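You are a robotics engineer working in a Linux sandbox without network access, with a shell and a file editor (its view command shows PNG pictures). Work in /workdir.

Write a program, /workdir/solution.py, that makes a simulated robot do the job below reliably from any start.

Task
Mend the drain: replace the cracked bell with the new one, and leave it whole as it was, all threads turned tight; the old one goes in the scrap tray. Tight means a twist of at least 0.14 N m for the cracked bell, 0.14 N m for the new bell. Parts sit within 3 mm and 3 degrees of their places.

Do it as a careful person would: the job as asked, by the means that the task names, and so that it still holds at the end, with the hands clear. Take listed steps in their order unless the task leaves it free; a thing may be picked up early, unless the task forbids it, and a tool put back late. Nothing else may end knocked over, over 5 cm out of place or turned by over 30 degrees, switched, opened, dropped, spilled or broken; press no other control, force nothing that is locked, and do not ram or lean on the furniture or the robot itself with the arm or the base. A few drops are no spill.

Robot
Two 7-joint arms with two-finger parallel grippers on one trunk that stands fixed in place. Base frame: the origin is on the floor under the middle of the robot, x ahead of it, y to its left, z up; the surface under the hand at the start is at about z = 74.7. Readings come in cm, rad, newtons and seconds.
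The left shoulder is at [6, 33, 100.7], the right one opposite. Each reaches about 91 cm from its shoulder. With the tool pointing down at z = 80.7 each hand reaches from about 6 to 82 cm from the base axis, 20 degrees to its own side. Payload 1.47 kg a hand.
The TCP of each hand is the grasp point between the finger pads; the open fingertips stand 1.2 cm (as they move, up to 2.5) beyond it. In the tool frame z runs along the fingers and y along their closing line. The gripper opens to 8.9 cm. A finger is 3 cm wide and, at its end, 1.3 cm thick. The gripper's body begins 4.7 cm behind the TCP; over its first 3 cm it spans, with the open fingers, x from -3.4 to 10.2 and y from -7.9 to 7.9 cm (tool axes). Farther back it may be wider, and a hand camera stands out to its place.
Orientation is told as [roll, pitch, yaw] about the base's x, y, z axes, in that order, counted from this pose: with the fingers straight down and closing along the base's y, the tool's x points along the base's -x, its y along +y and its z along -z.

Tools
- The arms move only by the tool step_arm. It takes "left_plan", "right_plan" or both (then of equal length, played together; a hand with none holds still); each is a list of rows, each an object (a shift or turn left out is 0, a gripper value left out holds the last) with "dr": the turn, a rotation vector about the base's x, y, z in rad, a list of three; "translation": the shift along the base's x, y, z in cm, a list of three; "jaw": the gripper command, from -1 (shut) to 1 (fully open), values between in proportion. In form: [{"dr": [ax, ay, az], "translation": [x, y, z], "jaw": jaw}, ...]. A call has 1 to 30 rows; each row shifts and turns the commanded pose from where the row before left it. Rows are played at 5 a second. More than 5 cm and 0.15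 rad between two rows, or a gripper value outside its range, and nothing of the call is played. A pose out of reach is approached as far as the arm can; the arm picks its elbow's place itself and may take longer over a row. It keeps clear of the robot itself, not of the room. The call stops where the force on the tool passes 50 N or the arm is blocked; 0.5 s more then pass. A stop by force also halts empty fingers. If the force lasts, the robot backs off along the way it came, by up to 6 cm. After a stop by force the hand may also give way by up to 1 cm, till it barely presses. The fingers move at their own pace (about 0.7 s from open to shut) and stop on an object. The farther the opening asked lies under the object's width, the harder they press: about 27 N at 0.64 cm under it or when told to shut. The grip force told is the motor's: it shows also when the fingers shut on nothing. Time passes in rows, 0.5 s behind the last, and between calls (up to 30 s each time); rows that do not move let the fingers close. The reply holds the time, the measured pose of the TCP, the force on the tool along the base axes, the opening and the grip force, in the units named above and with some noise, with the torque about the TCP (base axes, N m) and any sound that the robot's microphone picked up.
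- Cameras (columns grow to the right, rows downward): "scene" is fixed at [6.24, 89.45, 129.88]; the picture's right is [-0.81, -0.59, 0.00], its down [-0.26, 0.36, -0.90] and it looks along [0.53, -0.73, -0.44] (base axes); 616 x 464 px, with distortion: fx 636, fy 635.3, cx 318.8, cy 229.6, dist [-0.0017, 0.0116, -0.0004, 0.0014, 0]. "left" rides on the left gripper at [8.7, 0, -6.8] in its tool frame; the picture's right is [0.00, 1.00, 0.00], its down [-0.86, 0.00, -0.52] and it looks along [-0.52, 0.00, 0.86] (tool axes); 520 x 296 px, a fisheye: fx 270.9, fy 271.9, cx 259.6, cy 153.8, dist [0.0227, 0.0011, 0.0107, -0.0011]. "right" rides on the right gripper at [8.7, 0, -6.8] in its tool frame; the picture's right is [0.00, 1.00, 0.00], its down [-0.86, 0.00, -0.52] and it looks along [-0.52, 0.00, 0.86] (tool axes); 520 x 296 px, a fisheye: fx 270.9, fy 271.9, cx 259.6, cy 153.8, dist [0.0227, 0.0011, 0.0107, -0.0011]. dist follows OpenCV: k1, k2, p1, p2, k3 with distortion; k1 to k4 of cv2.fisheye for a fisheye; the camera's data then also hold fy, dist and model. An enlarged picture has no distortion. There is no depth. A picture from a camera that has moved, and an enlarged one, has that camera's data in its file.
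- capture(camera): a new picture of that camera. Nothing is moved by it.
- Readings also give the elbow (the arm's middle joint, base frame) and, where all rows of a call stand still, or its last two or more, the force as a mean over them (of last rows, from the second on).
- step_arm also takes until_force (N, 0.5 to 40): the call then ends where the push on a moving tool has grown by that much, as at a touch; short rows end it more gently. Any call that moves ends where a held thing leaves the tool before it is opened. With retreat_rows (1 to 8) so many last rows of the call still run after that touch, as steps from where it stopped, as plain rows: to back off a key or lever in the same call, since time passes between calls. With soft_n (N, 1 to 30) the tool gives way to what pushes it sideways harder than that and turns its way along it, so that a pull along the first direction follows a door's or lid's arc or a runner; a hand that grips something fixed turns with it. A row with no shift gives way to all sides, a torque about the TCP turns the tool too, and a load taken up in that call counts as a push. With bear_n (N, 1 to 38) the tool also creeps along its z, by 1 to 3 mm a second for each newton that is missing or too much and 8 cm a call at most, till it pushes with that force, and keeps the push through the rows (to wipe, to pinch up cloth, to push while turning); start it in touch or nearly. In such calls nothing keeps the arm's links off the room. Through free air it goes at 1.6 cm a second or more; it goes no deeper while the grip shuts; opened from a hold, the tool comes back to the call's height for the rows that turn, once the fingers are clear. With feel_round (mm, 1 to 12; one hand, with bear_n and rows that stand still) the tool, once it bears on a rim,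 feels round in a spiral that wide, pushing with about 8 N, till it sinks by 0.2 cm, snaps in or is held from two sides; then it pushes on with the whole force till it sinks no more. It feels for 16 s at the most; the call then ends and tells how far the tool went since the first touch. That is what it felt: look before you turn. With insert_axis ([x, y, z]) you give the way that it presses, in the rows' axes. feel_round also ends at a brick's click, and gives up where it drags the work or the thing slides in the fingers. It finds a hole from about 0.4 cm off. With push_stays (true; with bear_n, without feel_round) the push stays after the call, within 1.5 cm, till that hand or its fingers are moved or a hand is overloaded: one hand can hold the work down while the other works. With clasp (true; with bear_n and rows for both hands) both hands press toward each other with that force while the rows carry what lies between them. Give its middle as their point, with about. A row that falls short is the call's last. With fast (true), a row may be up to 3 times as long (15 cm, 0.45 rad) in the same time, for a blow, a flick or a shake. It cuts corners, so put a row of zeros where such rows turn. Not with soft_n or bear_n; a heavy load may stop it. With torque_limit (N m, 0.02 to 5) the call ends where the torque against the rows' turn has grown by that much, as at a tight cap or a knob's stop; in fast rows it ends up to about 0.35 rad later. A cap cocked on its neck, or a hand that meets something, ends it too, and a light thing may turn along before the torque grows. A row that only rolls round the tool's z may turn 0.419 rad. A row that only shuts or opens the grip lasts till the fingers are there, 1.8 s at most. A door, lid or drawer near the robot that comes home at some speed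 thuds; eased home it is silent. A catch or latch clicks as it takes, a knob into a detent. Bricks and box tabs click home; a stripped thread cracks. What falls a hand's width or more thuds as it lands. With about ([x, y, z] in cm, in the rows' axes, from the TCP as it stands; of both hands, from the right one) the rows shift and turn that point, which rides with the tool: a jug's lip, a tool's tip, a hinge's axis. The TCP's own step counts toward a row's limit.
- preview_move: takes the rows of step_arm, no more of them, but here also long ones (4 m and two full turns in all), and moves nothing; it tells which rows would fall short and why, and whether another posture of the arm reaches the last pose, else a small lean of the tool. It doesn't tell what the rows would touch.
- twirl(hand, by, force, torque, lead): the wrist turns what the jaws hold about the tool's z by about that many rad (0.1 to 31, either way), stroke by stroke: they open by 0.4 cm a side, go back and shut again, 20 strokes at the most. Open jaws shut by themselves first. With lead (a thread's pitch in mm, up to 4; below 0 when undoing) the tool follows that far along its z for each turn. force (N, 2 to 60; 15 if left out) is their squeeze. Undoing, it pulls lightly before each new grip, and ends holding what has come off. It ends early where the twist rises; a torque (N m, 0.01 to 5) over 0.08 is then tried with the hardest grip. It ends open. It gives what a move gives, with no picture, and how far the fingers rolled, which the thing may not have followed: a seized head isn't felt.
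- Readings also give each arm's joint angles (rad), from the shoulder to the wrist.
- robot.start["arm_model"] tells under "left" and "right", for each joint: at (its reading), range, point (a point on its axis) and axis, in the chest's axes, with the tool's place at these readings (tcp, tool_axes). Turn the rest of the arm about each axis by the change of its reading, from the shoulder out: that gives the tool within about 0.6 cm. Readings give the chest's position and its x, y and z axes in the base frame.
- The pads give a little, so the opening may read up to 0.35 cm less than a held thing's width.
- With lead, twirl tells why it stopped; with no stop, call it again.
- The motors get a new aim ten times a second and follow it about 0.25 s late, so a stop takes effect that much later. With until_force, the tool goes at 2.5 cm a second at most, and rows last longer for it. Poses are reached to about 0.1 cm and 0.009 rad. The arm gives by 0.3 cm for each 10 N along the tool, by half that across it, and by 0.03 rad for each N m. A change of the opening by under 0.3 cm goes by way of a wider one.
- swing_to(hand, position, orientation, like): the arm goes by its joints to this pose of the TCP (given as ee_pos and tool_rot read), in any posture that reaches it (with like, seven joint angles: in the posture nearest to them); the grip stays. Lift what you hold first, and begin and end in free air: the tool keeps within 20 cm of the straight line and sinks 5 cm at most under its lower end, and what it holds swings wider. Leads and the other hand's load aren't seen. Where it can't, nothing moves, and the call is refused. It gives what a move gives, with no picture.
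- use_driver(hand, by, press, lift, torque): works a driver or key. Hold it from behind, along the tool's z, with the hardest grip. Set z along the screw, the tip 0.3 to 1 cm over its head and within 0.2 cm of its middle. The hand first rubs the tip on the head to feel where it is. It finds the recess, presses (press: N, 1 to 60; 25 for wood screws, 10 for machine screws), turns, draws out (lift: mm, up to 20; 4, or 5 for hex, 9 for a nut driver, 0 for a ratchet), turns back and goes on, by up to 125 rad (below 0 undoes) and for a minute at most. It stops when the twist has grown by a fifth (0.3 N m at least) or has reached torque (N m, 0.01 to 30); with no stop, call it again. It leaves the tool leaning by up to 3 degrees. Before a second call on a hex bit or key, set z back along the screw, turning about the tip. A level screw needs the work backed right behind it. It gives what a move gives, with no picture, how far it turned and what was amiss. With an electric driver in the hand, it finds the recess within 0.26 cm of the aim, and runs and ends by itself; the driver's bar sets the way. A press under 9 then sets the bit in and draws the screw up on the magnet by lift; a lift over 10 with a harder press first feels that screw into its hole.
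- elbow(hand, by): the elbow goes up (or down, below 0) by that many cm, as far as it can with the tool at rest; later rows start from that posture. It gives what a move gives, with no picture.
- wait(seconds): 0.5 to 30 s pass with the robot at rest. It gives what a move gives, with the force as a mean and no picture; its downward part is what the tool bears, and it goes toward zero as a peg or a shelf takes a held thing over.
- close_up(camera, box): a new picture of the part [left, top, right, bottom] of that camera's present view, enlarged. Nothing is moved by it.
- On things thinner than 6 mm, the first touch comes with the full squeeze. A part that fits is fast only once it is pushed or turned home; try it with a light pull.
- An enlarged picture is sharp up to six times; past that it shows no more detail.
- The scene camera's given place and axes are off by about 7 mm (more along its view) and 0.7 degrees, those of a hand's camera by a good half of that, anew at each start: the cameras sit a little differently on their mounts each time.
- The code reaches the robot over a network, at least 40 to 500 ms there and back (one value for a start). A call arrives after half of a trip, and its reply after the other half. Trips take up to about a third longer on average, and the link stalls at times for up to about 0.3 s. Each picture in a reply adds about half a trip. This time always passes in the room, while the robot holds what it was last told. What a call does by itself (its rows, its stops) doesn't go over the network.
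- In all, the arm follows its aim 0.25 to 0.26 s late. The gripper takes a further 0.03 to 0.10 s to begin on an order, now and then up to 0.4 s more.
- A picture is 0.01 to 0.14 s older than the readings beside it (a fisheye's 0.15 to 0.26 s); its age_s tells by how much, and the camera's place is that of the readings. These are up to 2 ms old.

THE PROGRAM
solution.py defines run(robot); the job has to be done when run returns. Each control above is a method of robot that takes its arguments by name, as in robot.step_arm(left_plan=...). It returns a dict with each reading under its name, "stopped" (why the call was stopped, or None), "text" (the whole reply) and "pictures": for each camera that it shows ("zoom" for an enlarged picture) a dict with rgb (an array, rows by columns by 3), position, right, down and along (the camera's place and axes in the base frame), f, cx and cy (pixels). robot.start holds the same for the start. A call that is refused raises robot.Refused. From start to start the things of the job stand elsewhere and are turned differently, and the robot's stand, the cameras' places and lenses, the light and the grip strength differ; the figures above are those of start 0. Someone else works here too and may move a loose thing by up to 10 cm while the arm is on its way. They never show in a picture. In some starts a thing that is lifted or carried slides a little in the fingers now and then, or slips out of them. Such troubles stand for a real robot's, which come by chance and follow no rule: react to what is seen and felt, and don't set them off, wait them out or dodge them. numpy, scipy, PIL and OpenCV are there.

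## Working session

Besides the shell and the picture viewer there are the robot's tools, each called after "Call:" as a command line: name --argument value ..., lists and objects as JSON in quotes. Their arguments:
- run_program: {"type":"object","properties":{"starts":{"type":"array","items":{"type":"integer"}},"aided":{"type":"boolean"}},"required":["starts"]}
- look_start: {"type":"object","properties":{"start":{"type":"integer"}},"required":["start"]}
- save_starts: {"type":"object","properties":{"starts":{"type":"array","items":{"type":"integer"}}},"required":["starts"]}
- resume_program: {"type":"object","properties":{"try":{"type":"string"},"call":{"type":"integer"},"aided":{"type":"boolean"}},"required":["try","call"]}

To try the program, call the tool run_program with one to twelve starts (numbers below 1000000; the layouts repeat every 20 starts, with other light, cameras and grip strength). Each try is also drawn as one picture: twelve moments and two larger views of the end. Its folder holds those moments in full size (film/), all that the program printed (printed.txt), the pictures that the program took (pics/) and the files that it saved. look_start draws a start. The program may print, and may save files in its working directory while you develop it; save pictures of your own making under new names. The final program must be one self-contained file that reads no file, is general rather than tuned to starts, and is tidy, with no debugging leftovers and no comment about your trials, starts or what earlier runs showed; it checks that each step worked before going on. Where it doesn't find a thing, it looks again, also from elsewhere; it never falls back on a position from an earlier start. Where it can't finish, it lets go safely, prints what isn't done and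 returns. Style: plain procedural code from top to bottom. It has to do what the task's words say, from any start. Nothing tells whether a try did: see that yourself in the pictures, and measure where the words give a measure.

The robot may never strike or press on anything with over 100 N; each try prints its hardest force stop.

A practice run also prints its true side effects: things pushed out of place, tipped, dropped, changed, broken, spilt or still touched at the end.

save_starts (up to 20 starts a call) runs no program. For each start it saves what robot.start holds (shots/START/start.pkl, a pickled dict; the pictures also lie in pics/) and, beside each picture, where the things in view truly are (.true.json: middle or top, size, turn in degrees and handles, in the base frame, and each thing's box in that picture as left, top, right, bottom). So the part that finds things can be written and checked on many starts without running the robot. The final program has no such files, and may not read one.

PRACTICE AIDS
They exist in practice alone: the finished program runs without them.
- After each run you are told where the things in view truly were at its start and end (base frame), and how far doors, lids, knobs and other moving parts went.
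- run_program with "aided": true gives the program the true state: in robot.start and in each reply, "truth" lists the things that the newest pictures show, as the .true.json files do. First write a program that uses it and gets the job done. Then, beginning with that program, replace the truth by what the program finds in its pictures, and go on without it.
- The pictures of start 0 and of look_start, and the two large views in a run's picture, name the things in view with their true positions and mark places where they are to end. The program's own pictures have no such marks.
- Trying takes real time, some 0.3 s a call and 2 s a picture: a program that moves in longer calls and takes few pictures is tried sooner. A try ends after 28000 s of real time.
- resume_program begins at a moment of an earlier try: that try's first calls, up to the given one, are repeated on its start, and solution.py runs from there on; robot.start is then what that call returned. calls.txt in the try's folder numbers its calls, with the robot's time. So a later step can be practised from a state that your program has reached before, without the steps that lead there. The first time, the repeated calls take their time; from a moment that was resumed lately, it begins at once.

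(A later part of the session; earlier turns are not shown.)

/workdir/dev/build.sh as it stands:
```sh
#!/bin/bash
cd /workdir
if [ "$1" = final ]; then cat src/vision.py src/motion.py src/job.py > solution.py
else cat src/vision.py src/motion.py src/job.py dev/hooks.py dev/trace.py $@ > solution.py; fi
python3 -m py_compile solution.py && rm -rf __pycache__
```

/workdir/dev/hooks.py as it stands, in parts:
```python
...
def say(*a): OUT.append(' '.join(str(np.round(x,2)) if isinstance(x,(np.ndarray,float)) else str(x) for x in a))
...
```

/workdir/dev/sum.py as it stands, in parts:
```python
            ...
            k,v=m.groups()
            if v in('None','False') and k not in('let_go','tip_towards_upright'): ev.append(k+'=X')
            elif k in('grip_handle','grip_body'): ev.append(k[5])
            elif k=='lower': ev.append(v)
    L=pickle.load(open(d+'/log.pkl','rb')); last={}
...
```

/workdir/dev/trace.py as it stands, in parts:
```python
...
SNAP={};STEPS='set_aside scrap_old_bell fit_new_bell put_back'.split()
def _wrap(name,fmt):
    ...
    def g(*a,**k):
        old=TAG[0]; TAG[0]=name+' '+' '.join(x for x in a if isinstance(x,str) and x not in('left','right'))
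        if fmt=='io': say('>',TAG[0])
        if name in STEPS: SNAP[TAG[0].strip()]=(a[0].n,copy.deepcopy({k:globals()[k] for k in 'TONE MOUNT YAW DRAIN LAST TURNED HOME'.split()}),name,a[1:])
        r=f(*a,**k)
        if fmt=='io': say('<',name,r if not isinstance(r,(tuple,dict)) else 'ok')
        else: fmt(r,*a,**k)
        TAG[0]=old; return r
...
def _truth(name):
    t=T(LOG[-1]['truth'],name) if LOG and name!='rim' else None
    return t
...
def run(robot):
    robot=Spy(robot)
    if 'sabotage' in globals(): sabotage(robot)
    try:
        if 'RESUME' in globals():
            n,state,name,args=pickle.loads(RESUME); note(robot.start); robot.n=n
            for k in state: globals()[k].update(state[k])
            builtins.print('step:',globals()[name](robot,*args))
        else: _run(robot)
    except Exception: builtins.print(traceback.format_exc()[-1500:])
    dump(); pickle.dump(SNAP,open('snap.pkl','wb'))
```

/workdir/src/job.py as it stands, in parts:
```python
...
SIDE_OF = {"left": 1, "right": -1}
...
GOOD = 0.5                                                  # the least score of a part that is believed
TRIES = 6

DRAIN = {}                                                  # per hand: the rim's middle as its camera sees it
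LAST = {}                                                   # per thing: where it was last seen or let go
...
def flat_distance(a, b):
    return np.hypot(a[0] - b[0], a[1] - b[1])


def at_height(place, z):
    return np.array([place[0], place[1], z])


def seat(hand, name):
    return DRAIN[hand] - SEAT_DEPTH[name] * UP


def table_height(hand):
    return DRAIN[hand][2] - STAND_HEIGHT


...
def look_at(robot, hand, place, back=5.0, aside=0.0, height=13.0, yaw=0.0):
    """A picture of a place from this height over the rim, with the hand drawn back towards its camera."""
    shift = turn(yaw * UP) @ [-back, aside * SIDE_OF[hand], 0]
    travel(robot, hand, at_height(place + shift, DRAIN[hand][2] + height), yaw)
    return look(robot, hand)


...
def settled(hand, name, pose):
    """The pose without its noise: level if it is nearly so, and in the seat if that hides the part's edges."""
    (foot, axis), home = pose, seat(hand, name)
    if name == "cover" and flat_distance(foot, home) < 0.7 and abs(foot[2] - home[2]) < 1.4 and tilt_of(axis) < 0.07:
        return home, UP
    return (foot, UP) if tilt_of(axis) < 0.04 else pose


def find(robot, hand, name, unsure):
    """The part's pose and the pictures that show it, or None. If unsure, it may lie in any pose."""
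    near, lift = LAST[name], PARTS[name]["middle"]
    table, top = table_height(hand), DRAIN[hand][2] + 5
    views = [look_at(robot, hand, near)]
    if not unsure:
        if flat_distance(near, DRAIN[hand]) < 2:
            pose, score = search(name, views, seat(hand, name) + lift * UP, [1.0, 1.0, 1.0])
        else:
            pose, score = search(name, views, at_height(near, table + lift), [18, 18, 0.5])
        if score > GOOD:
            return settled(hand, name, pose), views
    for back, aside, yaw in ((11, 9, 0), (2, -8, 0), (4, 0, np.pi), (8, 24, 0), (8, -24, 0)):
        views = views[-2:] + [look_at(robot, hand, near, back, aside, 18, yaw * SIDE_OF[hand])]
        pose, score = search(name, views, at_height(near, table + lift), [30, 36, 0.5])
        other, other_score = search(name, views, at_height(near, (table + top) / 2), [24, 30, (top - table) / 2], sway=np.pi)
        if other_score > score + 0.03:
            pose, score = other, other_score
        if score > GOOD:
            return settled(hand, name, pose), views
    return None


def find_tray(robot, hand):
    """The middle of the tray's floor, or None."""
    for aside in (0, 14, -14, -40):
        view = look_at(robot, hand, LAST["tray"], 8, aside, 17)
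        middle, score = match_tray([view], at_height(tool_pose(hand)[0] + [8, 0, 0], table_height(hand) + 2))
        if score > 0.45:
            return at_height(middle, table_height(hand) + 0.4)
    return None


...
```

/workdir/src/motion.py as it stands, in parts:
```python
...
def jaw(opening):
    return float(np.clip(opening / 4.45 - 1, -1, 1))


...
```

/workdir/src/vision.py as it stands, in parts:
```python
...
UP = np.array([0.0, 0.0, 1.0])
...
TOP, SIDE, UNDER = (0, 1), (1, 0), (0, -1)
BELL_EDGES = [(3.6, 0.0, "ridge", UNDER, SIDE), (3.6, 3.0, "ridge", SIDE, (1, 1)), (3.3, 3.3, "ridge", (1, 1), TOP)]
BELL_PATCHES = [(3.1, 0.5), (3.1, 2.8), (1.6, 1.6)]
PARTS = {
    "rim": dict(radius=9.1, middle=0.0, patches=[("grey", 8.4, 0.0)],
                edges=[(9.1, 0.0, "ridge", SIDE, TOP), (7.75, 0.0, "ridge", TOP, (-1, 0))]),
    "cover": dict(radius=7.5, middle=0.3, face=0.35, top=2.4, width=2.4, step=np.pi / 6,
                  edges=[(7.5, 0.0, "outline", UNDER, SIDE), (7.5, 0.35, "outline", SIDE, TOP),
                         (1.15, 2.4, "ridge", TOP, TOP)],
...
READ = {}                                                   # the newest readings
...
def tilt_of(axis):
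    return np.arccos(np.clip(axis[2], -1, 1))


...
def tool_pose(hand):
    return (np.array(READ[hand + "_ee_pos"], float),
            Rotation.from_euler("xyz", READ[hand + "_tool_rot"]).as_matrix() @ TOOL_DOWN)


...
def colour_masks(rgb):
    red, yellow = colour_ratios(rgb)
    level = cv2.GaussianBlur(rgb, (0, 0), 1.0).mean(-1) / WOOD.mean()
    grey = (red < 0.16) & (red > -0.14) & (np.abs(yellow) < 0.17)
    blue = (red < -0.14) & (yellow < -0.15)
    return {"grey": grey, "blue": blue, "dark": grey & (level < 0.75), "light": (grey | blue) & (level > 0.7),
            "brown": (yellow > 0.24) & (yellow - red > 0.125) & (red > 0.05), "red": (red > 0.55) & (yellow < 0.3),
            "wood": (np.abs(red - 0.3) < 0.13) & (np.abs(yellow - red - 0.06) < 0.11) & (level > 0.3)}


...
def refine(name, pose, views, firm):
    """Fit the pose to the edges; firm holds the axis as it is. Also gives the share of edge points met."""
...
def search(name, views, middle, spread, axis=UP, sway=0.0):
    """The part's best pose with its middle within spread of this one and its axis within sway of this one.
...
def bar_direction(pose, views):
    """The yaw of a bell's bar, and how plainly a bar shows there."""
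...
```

View /tmp/a.png

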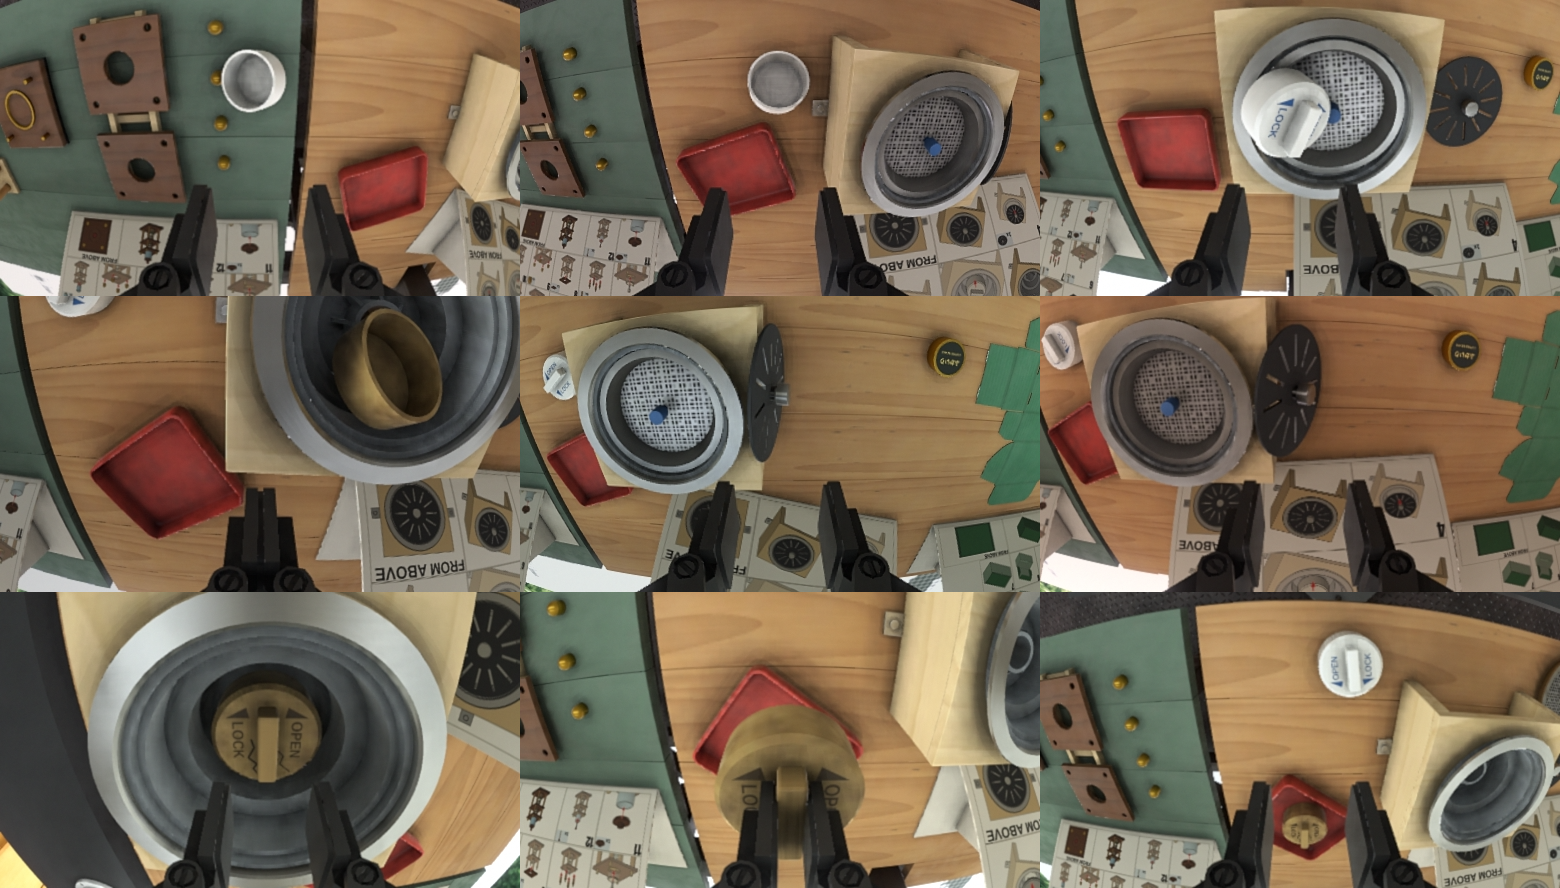

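```bash
cd /workdir && python3 - <<'E'
import re
v=open('src/vision.py').read()
v=v.replace('blue = (red < -0.14) & (yellow < -0.15)','blue = (red < -0.05) & (yellow < -0.1)')
v=v.replace('''BELL_EDGES = [(3.6, 0.0, "ridge", UNDER, SIDE), (3.6, 3.0, "ridge", SIDE, (1, 1)), (3.3, 3.3, "ridge", (1, 1), TOP)]''',
'''BELL_EDGES = [(3.6, 0.0, "ridge", UNDER, SIDE), (3.6, 3.0, "ridge", SIDE, (1, 1)), (3.3, 3.3, "ridge", (1, 1), TOP),
              (3.35, 0.0, "ridge", UNDER, UNDER)]''')
open('src/vision.py','w').write(v)
j=open('src/job.py').read()
a=j.index('def find(robot'); b=j.index('def find_tray')
j=j[:a]+'''def right_way_up(name, pose, views):
    """A bell looks much the same from both ends: its top is the end that shows the bar."""
    foot, axis = pose
    if "bell" not in name:
        return pose
    if axis[2] < 0:
        foot, axis = foot + 3.3 * axis, -axis
    if axis[2] < 0.4:
        return pose
    if bar_direction((foot, axis), views)[1] < PLAIN_BAR:
        foot, axis = foot + 3.3 * axis, -axis
    return pose if axis @ pose[1] > 0 else refine(name, (foot, axis), views, False)[0]


def find(robot, hand, name, unsure):
    """The part's pose and the pictures that show it, or None. If unsure, it may lie in any pose."""
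    near, lift, table = LAST[name], PARTS[name]["middle"], table_height(hand)
    sway = np.pi if "bell" in name else 1.7
    views = []
    for back, aside, height, yaw in ((5, 0, 13, 0), (11, 9, 18, 0), (2, -8, 18, 0), (4, 0, 18, np.pi), (8, 24, 18, 0),
                                     (8, -24, 18, 0)):
        views = views[-2:] + [look_at(robot, hand, near, back, aside, height, yaw * SIDE_OF[hand])]
        if unsure and len(views) == 1:
            continue
        found = [search(name, views, at_height(near, table + lift), [22, 26, 0.5])]
        if flat_distance(near, DRAIN[hand]) < 14:
            found.append(search(name, views, seat(hand, name) + lift * UP, [1.0] * 3))
        if len(views) > 1:
            for middle, spread in ((DRAIN[hand] - UP, [10, 10, 6]), (at_height(near, table + 4.5), [26, 32, 3.5])):
                (foot, axis), _ = search(name, views, middle, spread, sway=sway)
                pose, score = search(name, views, foot + lift * axis, [2.5] * 3, sway=sway)
                found.append((pose, score - 0.03))
        pose, score = max(found, key=lambda result: result[1])
        pose = right_way_up(name, pose, views)
        if score > GOOD and (len(views) > 1 or pose[1][2] > 0):
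            return settled(hand, name, pose), views
    return None


'''+j[b:]
j=j.replace('TRIES = 6','PLAIN_BAR = 22                                              # the least plainness of a bar that is believed\nTRIES = 6')
open('src/job.py','w').write(j)
E
cat > dev/sab.py <<'E'

# ================= dev: simulated slip-outs
def sabotage(robot):
    rng=np.random.default_rng(int(robot.start['pictures']['left']['rgb'].sum())%100003+SEED); count={}
    def hook(k,kw):
        if k!='step_arm' or len(kw)>1 or not SNAP: return None
        key=list(kw)[0]; h=key.split('_')[0]; step=list(SNAP)[-1]
        if TAG[0].split()[0] not in('carry','lower','scrap_old_bell') or READ[h+'_grasp_force']<8 or READ[h+'_grip_width']<0.3: return None
        if count.get(step,0)>=MOST: return None
        rows=kw[key]
        for i in range(len(rows)):
            if rng.random()<RATE.get(step,0):
                count[step]=count.get(step,0)+1
                rows=[dict(r) for r in rows[:i+3]]; rows[i]['jaw']=jaw(READ[h+'_grip_width']+1.2)
                rows+=[{'translation':[0,0,0]}]*(i+3-len(rows))+[{'jaw':-1}]
                p=tool_pose(h)[0]+np.sum([r['translation'] for r in rows[:i+1]],0)-DRAIN[h]
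                say('DROP',step,np.round(p,1))
                return {key:rows}
    robot.hook=hook
E
cat > /tmp/cfg.py <<'E'
SEED=0;MOST=2
RATE={'set_aside cover':.03,'set_aside basket':.03,'scrap_old_bell':.04,'fit_new_bell':.04,'put_back basket':.03,'put_back cover':.03}
E
python3 - <<'E'
t=open('/workdir/dev/trace.py').read()
t=t.replace("if fmt=='io': say('<',name,r if not isinstance(r,(tuple,dict)) else 'ok')","""if name=='find':
            t=_truth(a[2]); tt='TRUE %s tilt %s'%(np.round(np.array(t['centre'])-DRAIN[a[1]],1),t['tilt']) if t else 'TRUE ?'
            say('< find','None' if r is None else 'ok tilt %.0f err %.1f'%(np.degrees(tilt_of(r[0][1])),np.linalg.norm(r[0][0]+r[0][1]*t['size'][2]/2-t['centre']) if t else -1),tt)
        elif fmt=='io': say('<',name,r if not isinstance(r,(tuple,dict)) else 'ok')""")
open('/workdir/dev/trace.py','w').write(t)
s=open('/workdir/dev/sum.py').read()
s=s.replace("        m=re.match(r'< (\\w+) (.*)',l)","""        if l.startswith('DROP'): ev.append('DROP'+l[l.index('['):].replace('  ',' ')); show=True
        if 'left the tool' in l: ev.append('SLIP'); show=True
        if l.startswith('< find ') and (show or 'None' in l or float(l.split()[6])>0.8): ev.append('{'+re.sub(' +',' ',l[7:].replace('ok tilt ','t').replace(' err ',' e').replace('TRUE','T').replace('tilt ','t'))+'}'); show=False; continue
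        if l.startswith('< ') and l.split()[2]=='None' and 'grip' in l or l.startswith('< tip'): show=True
        m=re.match(r'< (\\w+) (.*)',l)""").replace("ev=[]","ev=[]; show=False").replace("and k not in('let_go','tip_towards_upright')","and k not in('let_go','tip_towards_upright','carry')").replace("elif k=='lower': ev.append(v)","elif k=='lower' and abs(float(v))>.25: ev.append(v)")
open('/workdir/dev/sum.py','w').write(s)
E
dev/build.sh dev/sab.py /tmp/cfg.py
```

```text
(no output)
```

Call:
run_program --starts '[11,12,13,14,15,16]' --aided true

```text
start 11: the program ran to its end; ended at 278 s after 138 calls; force stops 0; side effects: none; picture: runs/016_start11/film.png
truly, at the start (base frame, cm): strainer basket middle [45.0, 15.0, 85.2], turned -90.0 degrees; slotted drain cover middle [45.0, 15.0, 87.9], turned -90.0 degrees; new bell middle [35.9, -14.0, 77.1], turned 125.0 degrees; trap scrap top [61.1, -1.9, 75.1], turned -108.0 degrees; round bean tin middle [40.0, 51.0, 75.8], turned -90.0 degrees; leaflet middle [76.4, 37.9, 88.0], turned -97.0 degrees; brass finial middle [34.5, -33.5, 75.7], turned 90.0 degrees; brass finial middle [41.0, -33.5, 75.7], turned 90.0 degrees; brass finial middle [47.5, -33.5, 75.7], turned 90.0 degrees; green gift box right inner wall middle [42.0, 62.9, 74.8], turned to 0.0 degrees (shut 90.0, open 0.0); brass finial middle [54.0, -33.5, 75.7], turned 90.0 degrees; scrap tray middle [61.1, -1.9, 76.2], turned -108.0 degrees; green gift box right wall top middle [42.0, 66.3, 74.8], turned to 0.0 degrees (shut 90.0, open 0.0)
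truly, at the end (base frame, cm): strainer basket middle [36.2, 38.1, 76.0], turned -90.0 degrees; slotted drain cover middle [55.0, 38.0, 75.9], turned -69.0 degrees; new bell middle [35.9, -14.0, 77.1], turned 125.0 degrees; cracked bell middle [45.0, 15.0, 81.4], turned -90.0 degrees; trap scrap top [61.1, -1.9, 75.1], turned -108.0 degrees; round bean tin middle [40.0, 51.0, 75.8], turned -90.0 degrees; green gift box right inner wall middle [42.0, 62.9, 74.8], turned to 0.0 degrees (shut 90.0, open 0.0); brass finial middle [34.5, -33.5, 75.7], turned 90.0 degrees; brass finial middle [41.0, -33.5, 75.7], turned 90.0 degrees; green gift box right wall top middle [42.0, 66.3, 74.8], turned to 0.0 degrees (shut 90.0, open 0.0); brass finial middle [47.5, -33.5, 75.7], turned 90.0 degrees; green gift box right front ear middle [33.4, 70.7, 74.8], turned to -0.0 degrees (shut 90.0, open 0.0); scrap tray middle [61.1, -1.9, 76.2], turned -108.0 degrees; green gift box right outer wall middle [42.0, 69.7, 74.8], turned to -0.0 degrees (shut 90.0, open 0.0); brass finial middle [54.0, -33.5, 75.7], turned 90.0 degrees
truly, parts that move: green gift box right inner wall turns from 90 (shut) to 0 (open) degrees: 0 at the start, 0 to 0 on the way, 0 at the end; green gift box right wall top turns from 90 (shut) to 0 (open) degrees: 0 at the start, 0 to 0 on the way, 0 at the end; green gift box right outer wall turns from 90 (shut) to 0 (open) degrees: -0 at the start, -0 to -0 on the way, -0 at the end; green gift box right back ear turns from 90 (shut) to 0 (open) degrees: 0 at the start, 0 to 0 on the way, 0 at the end; green gift box right lid wing turns from 90 (shut) to 0 (open) degrees: 0 at the start, 0 to 0 on the way, 0 at the end; green gift box right front ear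 turns from 90 (shut) to 0 (open) degrees: -0 at the start, -0 to -0 on the way, -0 at the end
Traceback (most recent call last):
  File "solution.py", line 1080, in run
    else: _run(robot)
          ~~~~^^^^^^^
  File "solution.py", line 1006, in run
    undone = mend(robot)
  File "solution.py", line 991, in mend
    if LAST["tray"] is None or not survey_drain(robot, "right", DRAIN["left"]):
                                   ~~~~~~~~~~~~^^^^^^^^^^^^^^^^^^^^^^^^^^^^^^^
  File "solution.py", line 551, in survey_drain
    travel(robot, hand, guess + np.multiply(shift, [1, side, 1]) - lower * UP, yaw * side,
    ~~~~~~^^^^^^^^^^^^^^^^^^^^^^^^^^^^^^^^^^^^^^^^^^^^^^^^^^^^^^^^^^^^^^^^^^^^^^^^^^^^^^^^
  File "solution.py", line 505, in travel
    if move(robot, hand, position, yaw, axis, opening=opening):
       ~~~~^^^^^^^^^^^^^^^^^^^^^^^^^^^^^^^^^^^^^^^^^^^^^^^^^^^
  File "solution.py", line 432, in move
    stopped = note(robot.step_arm(**{hand + "_plan": rows[first:first + 30]}, **limits))["stopped"]
                   ~~~~~~~~~~~~~~^^^^^^^^^^^^^^^^^^^^^^^^^^^^^^^^^^^^^^^^^^^^^^^^^^^^^^
  File "solution.py", line 1022, in g
    if s.hook: kw=s.hook(k,kw) or kw
                  ~~~~~~^^^^^^
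  File "solution.py", line 1090, in hook
    if TAG[0].split()[0] not in('carry','lower','scrap_old_bell') or READ[h+'_grasp_force']<8 or READ[h+'_grip_width']<0.3: return None
       ~~~~~~~~~~~~~~^^^
IndexError: list index out of range

start 12: the program ran to its end; ended at 181 s after 113 calls; force stops 0; side effects: none; picture: runs/016_start12/film.png
truly, at the start (base frame, cm): strainer basket middle [45.0, 10.0, 85.2], turned -90.0 degrees; slotted drain cover middle [45.0, 10.0, 87.9], turned -90.0 degrees; new bell middle [41.1, -14.9, 77.1], turned -67.0 degrees; trap scrap top [61.7, -9.0, 75.1], turned -115.0 degrees; scrap tray middle [61.7, -9.0, 76.2], turned -115.0 degrees; brass finial middle [47.5, -38.5, 75.7], turned 90.0 degrees; brass finial middle [41.0, -38.5, 75.7], turned 90.0 degrees; brass finial middle [54.0, -38.5, 75.7], turned 90.0 degrees; brass finial middle [34.5, -38.5, 75.7], turned 90.0 degrees
truly, at the end (base frame, cm): strainer basket middle [36.0, 33.0, 76.0], turned -89.0 degrees; slotted drain cover middle [54.0, 32.9, 75.9], turned 120.0 degrees; new bell middle [41.1, -14.9, 77.1], turned -67.0 degrees; cracked bell middle [45.0, 10.0, 81.4], turned -90.0 degrees; trap scrap top [61.7, -9.0, 75.1], turned -115.0 degrees; round bean tin middle [40.0, 46.0, 75.8], turned -90.0 degrees; green gift box right inner wall middle [42.0, 57.9, 74.8], turned to 0.0 degrees (shut 90.0, open 0.0); brass finial middle [34.5, -38.5, 75.7], turned 90.0 degrees; green gift box right wall top middle [42.0, 61.3, 74.8], turned to 0.0 degrees (shut 90.0, open 0.0); brass finial middle [41.0, -38.5, 75.7], turned 90.0 degrees; green gift box right front ear middle [33.4, 65.7, 74.8], turned to -0.0 degrees (shut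 90.0, open 0.0); brass finial middle [47.5, -38.5, 75.7], turned 90.0 degrees; green gift box right outer wall middle [42.0, 64.7, 74.8], turned to -0.0 degrees (shut 90.0, open 0.0); scrap tray middle [61.7, -9.0, 76.2], turned -115.0 degrees; brass finial middle [54.0, -38.5, 75.7], turned 90.0 degrees
truly, parts that move: green gift box right inner wall turns from 90 (shut) to 0 (open) degrees: 0 at the start, 0 to 0 on the way, 0 at the end; green gift box right wall top turns from 90 (shut) to 0 (open) degrees: 0 at the start, 0 to 0 on the way, 0 at the end; green gift box right back ear turns from 90 (shut) to 0 (open) degrees: 0 at the start, 0 to 0 on the way, 0 at the end; green gift box right lid wing turns from 90 (shut) to 0 (open) degrees: 0 at the start, 0 to 0 on the way, 0 at the end; green gift box right outer wall turns from 90 (shut) to 0 (open) degrees: -0 at the start, -0 to -0 on the way, -0 at the end; green gift box right front ear turns from 90 (shut) to 0 (open) degrees: -0 at the start, -0 to -0 on the way, -0 at the end
Traceback (most recent call last):
  File "solution.py", line 1080, in run
    else: _run(robot)
          ~~~~^^^^^^^
  File "solution.py", line 1006, in run
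    undone = mend(robot)
  File "solution.py", line 991, in mend
    if LAST["tray"] is None or not survey_drain(robot, "right", DRAIN["left"]):
                                   ~~~~~~~~~~~~^^^^^^^^^^^^^^^^^^^^^^^^^^^^^^^
  File "solution.py", line 551, in survey_drain
    travel(robot, hand, guess + np.multiply(shift, [1, side, 1]) - lower * UP, yaw * side,
    ~~~~~~^^^^^^^^^^^^^^^^^^^^^^^^^^^^^^^^^^^^^^^^^^^^^^^^^^^^^^^^^^^^^^^^^^^^^^^^^^^^^^^^
  File "solution.py", line 505, in travel
    if move(robot, hand, position, yaw, axis, opening=opening):
       ~~~~^^^^^^^^^^^^^^^^^^^^^^^^^^^^^^^^^^^^^^^^^^^^^^^^^^^
  File "solution.py", line 432, in move
    stopped = note(robot.step_arm(**{hand + "_plan": rows[first:first + 30]}, **limits))["stopped"]
                   ~~~~~~~~~~~~~~^^^^^^^^^^^^^^^^^^^^^^^^^^^^^^^^^^^^^^^^^^^^^^^^^^^^^^
  File "solution.py", line 1022, in g
    if s.hook: kw=s.hook(k,kw) or kw
                  ~~~~~~^^^^^^
  File "solution.py", line 1090, in hook
    if TAG[0].split()[0] not in('carry','lower','scrap_old_bell') or READ[h+'_grasp_force']<8 or READ[h+'_grip_width']<0.3: return None
       ~~~~~~~~~~~~~~^^^
IndexError: list index out of range

start 13: the program ran to its end; ended at 195 s after 117 calls; force stops 0; side effects: none; picture: runs/016_start13/film.png
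truly, at the start (base frame, cm): strainer basket middle [40.0, 10.0, 85.2], turned -90.0 degrees; slotted drain cover middle [40.0, 10.0, 87.9], turned -90.0 degrees; new bell middle [28.8, -10.6, 77.1], turned -133.0 degrees; trap scrap top [52.5, -10.5, 75.1], turned -94.0 degrees; leaflet middle [64.5, 32.1, 88.0], turned -81.0 degrees; round bean tin middle [35.0, 46.0, 75.8], turned -90.0 degrees; scrap tray middle [52.5, -10.5, 76.2], turned -94.0 degrees
truly, at the end (base frame, cm): strainer basket middle [30.0, 31.0, 76.0], turned 171.0 degrees; slotted drain cover middle [45.1, 38.0, 75.9], turned 117.0 degrees; new bell middle [28.8, -10.6, 77.1], turned -133.0 degrees; cracked bell middle [40.0, 10.0, 81.4], turned -90.0 degrees; trap scrap top [52.5, -10.5, 75.1], turned -94.0 degrees; round bean tin middle [35.0, 46.0, 75.8], turned -90.0 degrees; brass finial middle [29.5, -38.5, 75.7], turned 90.0 degrees; green gift box right inner wall middle [37.0, 57.9, 74.8], turned to 0.0 degrees (shut 90.0, open 0.0); scrap tray middle [52.5, -10.5, 76.2], turned -94.0 degrees; brass finial middle [36.0, -38.5, 75.7], turned 90.0 degrees; green gift box right wall top middle [37.0, 61.3, 74.8], turned to 0.0 degrees (shut 90.0, open 0.0); brass finial middle [42.5, -38.5, 75.7], turned 90.0 degrees; leaflet middle [64.5, 32.1, 88.0], turned -81.0 degrees; green gift box right front ear middle [28.4, 65.7, 74.8], turned to -0.0 degrees (shut 90.0, open 0.0); green gift box right outer wall middle [37.0, 64.7, 74.8], turned to -0.0 degrees (shut 90.0, open 0.0); brass finial middle [49.0, -38.5, 75.7], turned 90.0 degrees
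truly, parts that move: green gift box right inner wall turns from 90 (shut) to 0 (open) degrees: 0 at the start, 0 to 0 on the way, 0 at the end; green gift box right wall top turns from 90 (shut) to 0 (open) degrees: 0 at the start, 0 to 0 on the way, 0 at the end; green gift box right outer wall turns from 90 (shut) to 0 (open) degrees: -0 at the start, -0 to -0 on the way, -0 at the end; green gift box right back ear turns from 90 (shut) to 0 (open) degrees: 0 at the start, 0 to 0 on the way, 0 at the end; green gift box right lid wing turns from 90 (shut) to 0 (open) degrees: 0 at the start, 0 to 0 on the way, 0 at the end; green gift box right front ear turns from 90 (shut) to 0 (open) degrees: -0 at the start, -0 to -0 on the way, -0 at the end; green gift box back wall turns from 90 (shut) to 0 (open) degrees: -0 at the start, -0 to -0 on the way, -0 at the end; green gift box lid turns from 90 (shut) to 0 (open) degrees: -0 at the start, -0 to -0 on the way, -0 at the end
Traceback (most recent call last):
  File "solution.py", line 1080, in run
    else: _run(robot)
          ~~~~^^^^^^^
  File "solution.py", line 1006, in run
    undone = mend(robot)
  File "solution.py", line 991, in mend
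    if LAST["tray"] is None or not survey_drain(robot, "right", DRAIN["left"]):
                                   ~~~~~~~~~~~~^^^^^^^^^^^^^^^^^^^^^^^^^^^^^^^
  File "solution.py", line 551, in survey_drain
    travel(robot, hand, guess + np.multiply(shift, [1, side, 1]) - lower * UP, yaw * side,
    ~~~~~~^^^^^^^^^^^^^^^^^^^^^^^^^^^^^^^^^^^^^^^^^^^^^^^^^^^^^^^^^^^^^^^^^^^^^^^^^^^^^^^^
  File "solution.py", line 505, in travel
    if move(robot, hand, position, yaw, axis, opening=opening):
       ~~~~^^^^^^^^^^^^^^^^^^^^^^^^^^^^^^^^^^^^^^^^^^^^^^^^^^^
  File "solution.py", line 432, in move
    stopped = note(robot.step_arm(**{hand + "_plan": rows[first:first + 30]}, **limits))["stopped"]
                   ~~~~~~~~~~~~~~^^^^^^^^^^^^^^^^^^^^^^^^^^^^^^^^^^^^^^^^^^^^^^^^^^^^^^
  File "solution.py", line 1022, in g
    if s.hook: kw=s.hook(k,kw) or kw
                  ~~~~~~^^^^^^
  File "solution.py", line 1090, in hook
    if TAG[0].split()[0] not in('carry','lower','scrap_old_bell') or READ[h+'_grasp_force']<8 or READ[h+'_grip_width']<0.3: return None
       ~~~~~~~~~~~~~~^^^
IndexError: list index out of range

start 14: the program ran to its end; ended at 175 s after 106 calls; force stops 0; side effects: none; picture: runs/016_start14/film.png
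truly, at the start (base frame, cm): strainer basket middle [50.0, 10.0, 85.2], turned -90.0 degrees; slotted drain cover middle [50.0, 10.0, 87.9], turned -90.0 degrees; new bell middle [41.5, -7.9, 77.1], turned 141.0 degrees; trap scrap top [59.4, -13.5, 75.1], turned 9.0 degrees; round bean tin middle [45.0, 46.0, 75.8], turned -90.0 degrees; scrap tray middle [59.4, -13.5, 76.2], turned 9.0 degrees; brass finial middle [39.5, -38.5, 75.7], turned 90.0 degrees; brass finial middle [46.0, -38.5, 75.7], turned 90.0 degrees; leaflet middle [79.7, 28.6, 88.0], turned -98.0 degrees
truly, at the end (base frame, cm): strainer basket middle [45.0, 28.0, 76.0], turned -84.0 degrees; slotted drain cover middle [58.3, 34.0, 75.9], turned 120.0 degrees; new bell middle [41.5, -7.9, 77.1], turned 141.0 degrees; cracked bell middle [50.0, 10.0, 81.4], turned -90.0 degrees; trap scrap top [59.4, -13.5, 75.1], turned 9.0 degrees; round bean tin middle [45.0, 46.0, 75.8], turned -90.0 degrees; scrap tray middle [59.4, -13.5, 76.2], turned 9.0 degrees; brass finial middle [39.5, -38.5, 75.7], turned 90.0 degrees; brass finial middle [46.0, -38.5, 75.7], turned 90.0 degrees; brass finial middle [52.5, -38.5, 75.7], turned 90.0 degrees; green gift box right inner wall middle [47.0, 57.9, 74.8], turned to 0.0 degrees (shut 90.0, open 0.0); green gift box right wall top middle [47.0, 61.3, 74.8], turned to 0.0 degrees (shut 90.0, open 0.0)
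truly, parts that move: green gift box right inner wall turns from 90 (shut) to 0 (open) degrees: 0 at the start, 0 to 0 on the way, 0 at the end; green gift box right wall top turns from 90 (shut) to 0 (open) degrees: 0 at the start, 0 to 0 on the way, 0 at the end; green gift box right outer wall turns from 90 (shut) to 0 (open) degrees: -0 at the start, -0 to -0 on the way, -0 at the end; green gift box right back ear turns from 90 (shut) to 0 (open) degrees: 0 at the start, 0 to 0 on the way, 0 at the end; green gift box right lid wing turns from 90 (shut) to 0 (open) degrees: 0 at the start, 0 to 0 on the way, 0 at the end; green gift box right front ear turns from 90 (shut) to 0 (open) degrees: -0 at the start, -0 to -0 on the way, -0 at the end
Traceback (most recent call last):
  File "solution.py", line 1080, in run
    else: _run(robot)
          ~~~~^^^^^^^
  File "solution.py", line 1006, in run
    undone = mend(robot)
  File "solution.py", line 991, in mend
    if LAST["tray"] is None or not survey_drain(robot, "right", DRAIN["left"]):
                                   ~~~~~~~~~~~~^^^^^^^^^^^^^^^^^^^^^^^^^^^^^^^
  File "solution.py", line 551, in survey_drain
    travel(robot, hand, guess + np.multiply(shift, [1, side, 1]) - lower * UP, yaw * side,
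    ~~~~~~^^^^^^^^^^^^^^^^^^^^^^^^^^^^^^^^^^^^^^^^^^^^^^^^^^^^^^^^^^^^^^^^^^^^^^^^^^^^^^^^
  File "solution.py", line 505, in travel
    if move(robot, hand, position, yaw, axis, opening=opening):
       ~~~~^^^^^^^^^^^^^^^^^^^^^^^^^^^^^^^^^^^^^^^^^^^^^^^^^^^
  File "solution.py", line 432, in move
    stopped = note(robot.step_arm(**{hand + "_plan": rows[first:first + 30]}, **limits))["stopped"]
                   ~~~~~~~~~~~~~~^^^^^^^^^^^^^^^^^^^^^^^^^^^^^^^^^^^^^^^^^^^^^^^^^^^^^^
  File "solution.py", line 1022, in g
    if s.hook: kw=s.hook(k,kw) or kw
                  ~~~~~~^^^^^^
  File "solution.py", line 1090, in hook
    if TAG[0].split()[0] not in('carry','lower','scrap_old_bell') or READ[h+'_grasp_force']<8 or READ[h+'_grip_width']<0.3: return None
       ~~~~~~~~~~~~~~^^^
IndexError: list index out of range

start 15: the program ran to its end; ended at 178 s after 108 calls; force stops 0; side effects: none; picture: runs/016_start15/film.png
truly, at the start (base frame, cm): strainer basket middle [40.0, 10.0, 85.2], turned -90.0 degrees; slotted drain cover middle [40.0, 10.0, 87.9], turned -90.0 degrees; new bell middle [37.0, -7.5, 77.1], turned 98.0 degrees; trap scrap top [57.7, -12.3, 75.1], turned -108.0 degrees; leaflet middle [65.7, 23.6, 88.0], turned -97.0 degrees; scrap tray middle [57.7, -12.3, 76.2], turned -108.0 degrees; round bean tin middle [35.0, 46.0, 75.8], turned -90.0 degrees; brass finial middle [36.0, -38.5, 75.7], turned 90.0 degrees; brass finial middle [42.5, -38.5, 75.7], turned 90.0 degrees; brass finial middle [29.5, -38.5, 75.7], turned 90.0 degrees
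truly, at the end (base frame, cm): strainer basket middle [30.0, 31.9, 76.0], turned -90.0 degrees; slotted drain cover middle [46.6, 31.6, 75.9], turned 128.0 degrees; new bell middle [37.0, -7.5, 77.1], turned 98.0 degrees; cracked bell middle [40.0, 10.0, 81.4], turned -90.0 degrees; trap scrap top [57.7, -12.3, 75.1], turned -108.0 degrees; round bean tin middle [35.0, 46.0, 75.8], turned -90.0 degrees; green gift box right inner wall middle [37.0, 57.9, 74.8], turned to 0.0 degrees (shut 90.0, open 0.0); brass finial middle [29.5, -38.5, 75.7], turned 90.0 degrees; brass finial middle [36.0, -38.5, 75.7], turned 90.0 degrees; green gift box right wall top middle [37.0, 61.3, 74.8], turned to 0.0 degrees (shut 90.0, open 0.0); brass finial middle [42.5, -38.5, 75.7], turned 90.0 degrees; green gift box right front ear middle [28.4, 65.7, 74.8], turned to -0.0 degrees (shut 90.0, open 0.0); scrap tray middle [57.7, -12.3, 76.2], turned -108.0 degrees; green gift box right outer wall middle [37.0, 64.7, 74.8], turned to -0.0 degrees (shut 90.0, open 0.0); leaflet middle [65.7, 23.6, 88.0], turned -97.0 degrees; brass finial middle [49.0, -38.5, 75.7], turned 90.0 degrees
truly, parts that move: green gift box right inner wall turns from 90 (shut) to 0 (open) degrees: 0 at the start, 0 to 0 on the way, 0 at the end; green gift box right wall top turns from 90 (shut) to 0 (open) degrees: 0 at the start, 0 to 0 on the way, 0 at the end; green gift box right outer wall turns from 90 (shut) to 0 (open) degrees: -0 at the start, -0 to -0 on the way, -0 at the end; green gift box right back ear turns from 90 (shut) to 0 (open) degrees: 0 at the start, 0 to 0 on the way, 0 at the end; green gift box right lid wing turns from 90 (shut) to 0 (open) degrees: 0 at the start, 0 to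 0 on the way, 0 at the end; green gift box right front ear turns from 90 (shut) to 0 (open) degrees: -0 at the start, -0 to -0 on the way, -0 at the end
Traceback (most recent call last):
  File "solution.py", line 1080, in run
    else: _run(robot)
          ~~~~^^^^^^^
  File "solution.py", line 1006, in run
    undone = mend(robot)
  File "solution.py", line 991, in mend
    if LAST["tray"] is None or not survey_drain(robot, "right", DRAIN["left"]):
                                   ~~~~~~~~~~~~^^^^^^^^^^^^^^^^^^^^^^^^^^^^^^^
  File "solution.py", line 551, in survey_drain
    travel(robot, hand, guess + np.multiply(shift, [1, side, 1]) - lower * UP, yaw * side,
    ~~~~~~^^^^^^^^^^^^^^^^^^^^^^^^^^^^^^^^^^^^^^^^^^^^^^^^^^^^^^^^^^^^^^^^^^^^^^^^^^^^^^^^
  File "solution.py", line 505, in travel
    if move(robot, hand, position, yaw, axis, opening=opening):
       ~~~~^^^^^^^^^^^^^^^^^^^^^^^^^^^^^^^^^^^^^^^^^^^^^^^^^^^
  File "solution.py", line 432, in move
    stopped = note(robot.step_arm(**{hand + "_plan": rows[first:first + 30]}, **limits))["stopped"]
                   ~~~~~~~~~~~~~~^^^^^^^^^^^^^^^^^^^^^^^^^^^^^^^^^^^^^^^^^^^^^^^^^^^^^^
  File "solution.py", line 1022, in g
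    if s.hook: kw=s.hook(k,kw) or kw
                  ~~~~~~^^^^^^
  File "solution.py", line 1090, in hook
    if TAG[0].split()[0] not in('carry','lower','scrap_old_bell') or READ[h+'_grasp_force']<8 or READ[h+'_grip_width']<0.3: return None
       ~~~~~~~~~~~~~~^^^
IndexError: list index out of range

start 16: the program ran to its end; ended at 131 s after 89 calls; force stops 0; side effects: none; picture: runs/016_start16/film.png
truly, at the start (base frame, cm): strainer basket middle [45.0, 15.0, 85.2], turned -90.0 degrees; slotted drain cover middle [45.0, 15.0, 87.9], turned -90.0 degrees; new bell middle [35.5, -7.0, 77.1], turned -28.0 degrees; trap scrap top [51.3, -10.8, 75.1], turned -91.0 degrees; scrap tray middle [51.3, -10.8, 76.2], turned -91.0 degrees; brass finial middle [41.0, -33.5, 75.7], turned 90.0 degrees; brass finial middle [34.5, -33.5, 75.7], turned 90.0 degrees
truly, at the end (base frame, cm): strainer basket middle [35.0, 36.1, 76.0], turned -90.0 degrees; slotted drain cover middle [49.9, 42.9, 75.9], turned 118.0 degrees; new bell middle [35.5, -7.0, 77.1], turned -28.0 degrees; cracked bell middle [45.0, 15.0, 81.4], turned -90.0 degrees; trap scrap top [51.3, -10.8, 75.1], turned -91.0 degrees; round bean tin middle [40.0, 51.0, 75.8], turned -90.0 degrees; scrap tray middle [51.3, -10.8, 76.2], turned -91.0 degrees; brass finial middle [34.5, -33.5, 75.7], turned 90.0 degrees; green gift box right inner wall middle [42.0, 62.9, 74.8], turned to 0.0 degrees (shut 90.0, open 0.0); brass finial middle [41.0, -33.5, 75.7], turned 90.0 degrees; green gift box right wall top middle [42.0, 66.3, 74.8], turned to 0.0 degrees (shut 90.0, open 0.0); brass finial middle [47.5, -33.5, 75.7], turned 90.0 degrees; green gift box right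 front ear middle [33.3, 70.7, 74.8], turned to -0.0 degrees (shut 90.0, open 0.0); leaflet middle [70.7, 30.7, 88.0], turned -81.0 degrees; green gift box right outer wall middle [42.0, 69.7, 74.8], turned to -0.0 degrees (shut 90.0, open 0.0); brass finial middle [54.0, -33.5, 75.7], turned 90.0 degrees
truly, parts that move: green gift box right inner wall turns from 90 (shut) to 0 (open) degrees: 0 at the start, 0 to 0 on the way, 0 at the end; green gift box right wall top turns from 90 (shut) to 0 (open) degrees: 0 at the start, 0 to 0 on the way, 0 at the end; green gift box right outer wall turns from 90 (shut) to 0 (open) degrees: -0 at the start, -0 to -0 on the way, -0 at the end; green gift box right back ear turns from 90 (shut) to 0 (open) degrees: 0 at the start, 0 to 0 on the way, 0 at the end; green gift box right lid wing turns from 90 (shut) to 0 (open) degrees: 0 at the start, 0 to 0 on the way, 0 at the end; green gift box right front ear turns from 90 (shut) to 0 (open) degrees: -0 at the start, -0 to -0 on the way, -0 at the end; green gift box back wall turns from 90 (shut) to 0 (open) degrees: -0 at the start, -0 to -0 on the way, -0 at the end
Traceback (most recent call last):
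  File "solution.py", line 1080, in run
    else: _run(robot)
          ~~~~^^^^^^^
  File "solution.py", line 1006, in run
    undone = mend(robot)
  File "solution.py", line 991, in mend
    if LAST["tray"] is None or not survey_drain(robot, "right", DRAIN["left"]):
                                   ~~~~~~~~~~~~^^^^^^^^^^^^^^^^^^^^^^^^^^^^^^^
  File "solution.py", line 551, in survey_drain
    travel(robot, hand, guess + np.multiply(shift, [1, side, 1]) - lower * UP, yaw * side,
    ~~~~~~^^^^^^^^^^^^^^^^^^^^^^^^^^^^^^^^^^^^^^^^^^^^^^^^^^^^^^^^^^^^^^^^^^^^^^^^^^^^^^^^
  File "solution.py", line 505, in travel
    if move(robot, hand, position, yaw, axis, opening=opening):
       ~~~~^^^^^^^^^^^^^^^^^^^^^^^^^^^^^^^^^^^^^^^^^^^^^^^^^^^
  File "solution.py", line 432, in move
    stopped = note(robot.step_arm(**{hand + "_plan": rows[first:first + 30]}, **limits))["stopped"]
                   ~~~~~~~~~~~~~~^^^^^^^^^^^^^^^^^^^^^^^^^^^^^^^^^^^^^^^^^^^^^^^^^^^^^^
  File "solution.py", line 1022, in g
    if s.hook: kw=s.hook(k,kw) or kw
                  ~~~~~~^^^^^^
  File "solution.py", line 1090, in hook
    if TAG[0].split()[0] not in('carry','lower','scrap_old_bell') or READ[h+'_grasp_force']<8 or READ[h+'_grip_width']<0.3: return None
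       ~~~~~~~~~~~~~~^^^
IndexError: list index out of range
```

```bash
cd /workdir && sed -i "s/if TAG\[0\].split()\[0\] not in/if TAG[0].split(' ')[0] not in/" dev/sab.py && sed -i "s/except Exception: builtins.print(traceback.format_exc()\[-1500:\])/except Exception: say(traceback.format_exc()); builtins.print('CRASH',traceback.format_exc()[-120:])/" dev/trace.py && python3 dev/sum.py 016 | grep -v '^   ' | sed 's/.*range//'
```

```text
016_start11        ~~~~~~~~~~~~~~^^^
 |cover h DROP[1.2 2. 5.5] {t35 e53.9 T [0.2 0.9 0.8] t7} grip_handle=X {t8 e2.2 T [0.2 0.9 0.8] t7} grip_handle=X {t8 e0.1 T [0.2 0.9 0.8] t7} h |baske h
016_start12        ~~~~~~~~~~~~~~^^^
 |cover h |baske h DROP[-0.1 -0.3 5. ] {t4 e0.1 T [-0.2 -0.3 -1.9] t4} h
016_start13        ~~~~~~~~~~~~~~^^^
 |cover h |baske h SLIP {t54 e0.2 T [-5.4 14.8 -7.5] t54} h
016_start14        ~~~~~~~~~~~~~~^^^
 |cover h |baske h DROP[-0. -0.1 5. ] {t0 e0.1 T [ 0.1 -0.1 -2.4] t0} h DROP[-3.7 8.8 5. ] {t0 e0.1 T [ -4.9 17.9 -11.6] t0}
016_start15        ~~~~~~~~~~~~~~^^^
 |cover h DROP[ 6.7 21.8 5. ] {t0 e0.1 T [ 6.6 21.5 -11.6] t0} |baske h DROP[ 0. -0.1 1.3] {t0 e0.2 T [-0.1 -0.1 -2.3] t0} h
016_start16        ~~~~~~~~~~~~~~^^^
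 |cover h DROP[ 5.2 27.9 -2.2] lower=X {t0 e0.2 T [ 5. 28. -11.6] t0} |baske h
```

```bash
cd /workdir && grep -A16 '^> set_aside cover' runs/016_start12/out.txt | cut -c1-170; echo; grep -A75 '^DROP' runs/016_start11/out.txt | grep -v '#' | cut -c1-170
```

```text
> set_aside cover
> find cover
  #24 l 9  t 39.0 [39.79, 9.74, 100.28] [-0.001, 0.002, 0.0] F [1.3, 0.9, -0.2] Tz -0.02 w 4.18 
 pic 7 left call 26
 search cover 1 v spread [22.0, 26.0, 0.5] sway 0.00 -> [62.86  4.93 75.91] tilt 0.0 score 0.34 err [ 17.86  -5.07 -10.79] ttilt 0 tyaw -90.0
 search cover 1 v spread [1.0, 1.0, 1.0] sway 0.00 -> [44.93 10.02 86.68] tilt 0.0 score 0.73 err [-0.07  0.02 -0.02] ttilt 0 tyaw -90.0
< find ok tilt 0 err 0.1 TRUE [ 0.1 -0.   0.4] tilt 0
> grip_handle cover
  #27 l 3  t 43.2 [45.03, 10.08, 96.53] [0.002, -0.002, 0.0] F [0.9, 0.3, -0.6] Tz -0.01 w 4.59 
  #28 l 1  t 44.1 [44.9, 10.08, 95.39] [0.002, -0.003, 0.0] F [-0.2, 0.3, 0.3] Tz -0.02 w 4.59 
 pic 8 left call 30
 search cover 1 v spread [1.0, 1.0, 1.0] sway 0.15 -> [45.05 10.03 86.8 ] tilt 4.2 score 0.81 err [-0.04  0.02  0.09] ttilt 0 tyaw -90.0
 yaw 0.1
  #31 l 1  t 47.6 [44.91, 10.07, 96.57] [0.002, -0.005, -0.002] F [-0.5, -0.2, -0.7] Tz 0.01 w 4.59 
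  #32 l 19  t 52.1 [44.71, 10.04, 96.59] [-0.047, 0.063, 2.616] F [0.0, 0.2, 0.3] Tz 0.01 w 4.59 
  #33 l 2  t 53.2 [44.96, 9.99, 90.63] [-0.038, 0.059, 2.62] F [-0.1, 0.1, -0.5] Tz 0.01 w 4.59 
 pic 9 left call 35

DROP set_aside cover [1.2 2.  5.5]
< carry False
> let_go 
< let_go None
> find cover
 pic 11 left call 48
 pic 12 left call 51
 search cover 2 v spread [22.0, 26.0, 0.5] sway 0.00 -> [61.1   4.62 75.04] tilt 0.0 score 0.29 err [ 15.8  -11.18 -12.06] ttilt 7 tyaw -99.0
 search cover 2 v spread [1.0, 1.0, 1.0] sway 0.00 -> [45.04 15.82 87.51] tilt 0.0 score 0.58 err [-0.26  0.02  0.41] ttilt 7 tyaw -99.0
 search cover 2 v spread [10, 10, 6] sway 1.70 -> [44.97 15.93 87.68] tilt 4.1 score 0.63 err [-0.36  0.05  0.57] ttilt 7 tyaw -99.0
 search cover 2 v spread [2.5, 2.5, 2.5] sway 1.70 -> [45.06 15.91 87.58] tilt 4.6 score 0.65 err [-0.28  0.02  0.48] ttilt 7 tyaw -99.0
 search cover 2 v spread [26.0, 32.0, 3.5] sway 1.70 -> [65.85 -9.45 83.88] tilt 38.0 score 0.55 err [ 20.58 -25.99  -3.47] ttilt 7 tyaw -99.0
 search cover 2 v spread [2.5, 2.5, 2.5] sway 1.70 -> [ 75.61 -25.36  71.98] tilt 34.9 score 0.78 err [ 30.26 -41.84 -15.33] ttilt 7 tyaw -99.0
< find ok tilt 35 err 53.9 TRUE [0.2 0.9 0.8] tilt 7
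> grip_handle cover
< grip_handle None
> find cover
 pic 13 left call 59
 pic 14 left call 62
 search cover 2 v spread [22.0, 26.0, 0.5] sway 0.00 -> [ 74.31 -46.89  74.81] tilt 0.0 score 0.00 err [ 29.01 -62.69 -12.29] ttilt 7 tyaw -99.0
 search cover 2 v spread [10, 10, 6] sway 1.70 -> [44.27 17.7  86.13] tilt 8.1 score 0.84 err [-1.06  1.74 -0.98] ttilt 7 tyaw -99.0
 search cover 2 v spread [2.5, 2.5, 2.5] sway 1.70 -> [44.28 17.68 86.14] tilt 8.1 score 0.84 err [-1.05  1.72 -0.97] ttilt 7 tyaw -99.0
 search cover 2 v spread [26.0, 32.0, 3.5] sway 1.70 -> [ 48.75 -20.2   78.8 ] tilt 75.8 score 0.65 err [  3.43 -37.16  -9.2 ] ttilt 7 tyaw -99.0
 search cover 2 v spread [2.5, 2.5, 2.5] sway 1.70 -> [ 45.05 -21.31  75.9 ] tilt 70.8 score 0.48 err [ -0.21 -38.24 -12.  ] ttilt 7 tyaw -99.0
< find ok tilt 8 err 2.2 TRUE [0.2 0.9 0.8] tilt 7
> grip_handle cover
 pic 15 left call 66
 search cover 1 v spread [1.0, 1.0, 1.0] sway 0.15 -> [44.98 16.6  87.16] tilt 4.5 score 0.35 err [-0.42  0.8   0.06] ttilt 7 tyaw -99.0
< grip_handle None
> find cover
 pic 16 left call 70
 pic 17 left call 73
 search cover 2 v spread [22.0, 26.0, 0.5] sway 0.00 -> [57.46  8.79 74.98] tilt 0.0 score 0.26 err [ 12.16  -7.01 -12.12] ttilt 7 tyaw -99.0
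 search cover 2 v spread [1.0, 1.0, 1.0] sway 0.00 -> [44.97 15.75 87.49] tilt 0.0 score 0.57 err [-0.33 -0.05  0.39] ttilt 7 tyaw -99.0
 search cover 2 v spread [10, 10, 6] sway 1.70 -> [45.41 15.88 87.11] tilt 7.9 score 0.74 err [ 0.06 -0.08 -0.  ] ttilt 7 tyaw -99.0
 search cover 2 v spread [2.5, 2.5, 2.5] sway 1.70 -> [45.41 15.88 87.11] tilt 7.9 score 0.74 err [ 0.06 -0.08 -0.01] ttilt 7 tyaw -99.0
 search cover 2 v spread [26.0, 32.0, 3.5] sway 1.70 -> [ 72.33 -24.2   72.78] tilt 36.1 score 0.71 err [ 26.97 -40.71 -14.55] ttilt 7 tyaw -99.0
 search cover 2 v spread [2.5, 2.5, 2.5] sway 1.70 -> [ 76.87 -28.15  70.46] tilt 39.3 score 0.52 err [ 31.59 -44.71 -16.91] ttilt 7 tyaw -99.0
< find ok tilt 8 err 0.1 TRUE [0.2 0.9 0.8] tilt 7
> grip_handle cover
 pic 18 left call 77
 search cover 1 v spread [1.0, 1.0, 1.0] sway 0.15 -> [45.48 15.91 87.05] tilt 7.0 score 0.71 err [ 0.12 -0.02 -0.06] ttilt 7 tyaw -99.0
 yaw -9.5
 pic 19 left call 80
 search cover 1 v spread [1.0, 1.0, 1.0] sway 0.15 -> [45.42 15.89 87.07] tilt 7.2 score 0.64 err [ 0.07 -0.05 -0.04] ttilt 7 tyaw -99.0
 yaw -9.1
< grip_handle ok
> carry 
 pic 20 left call 86
 search cover 1 v spread [0.9, 0.9, 0.9] sway 0.15 -> [45.57 15.92 90.39] tilt 7.6 score 0.66 err [ 0.11 -0.03 -0.02] ttilt 8 tyaw -99.0
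 yaw -8.5
 hold True [-0.07 -0.01  2.99] [-0.   -0.01 -1.  ] 21.5
```

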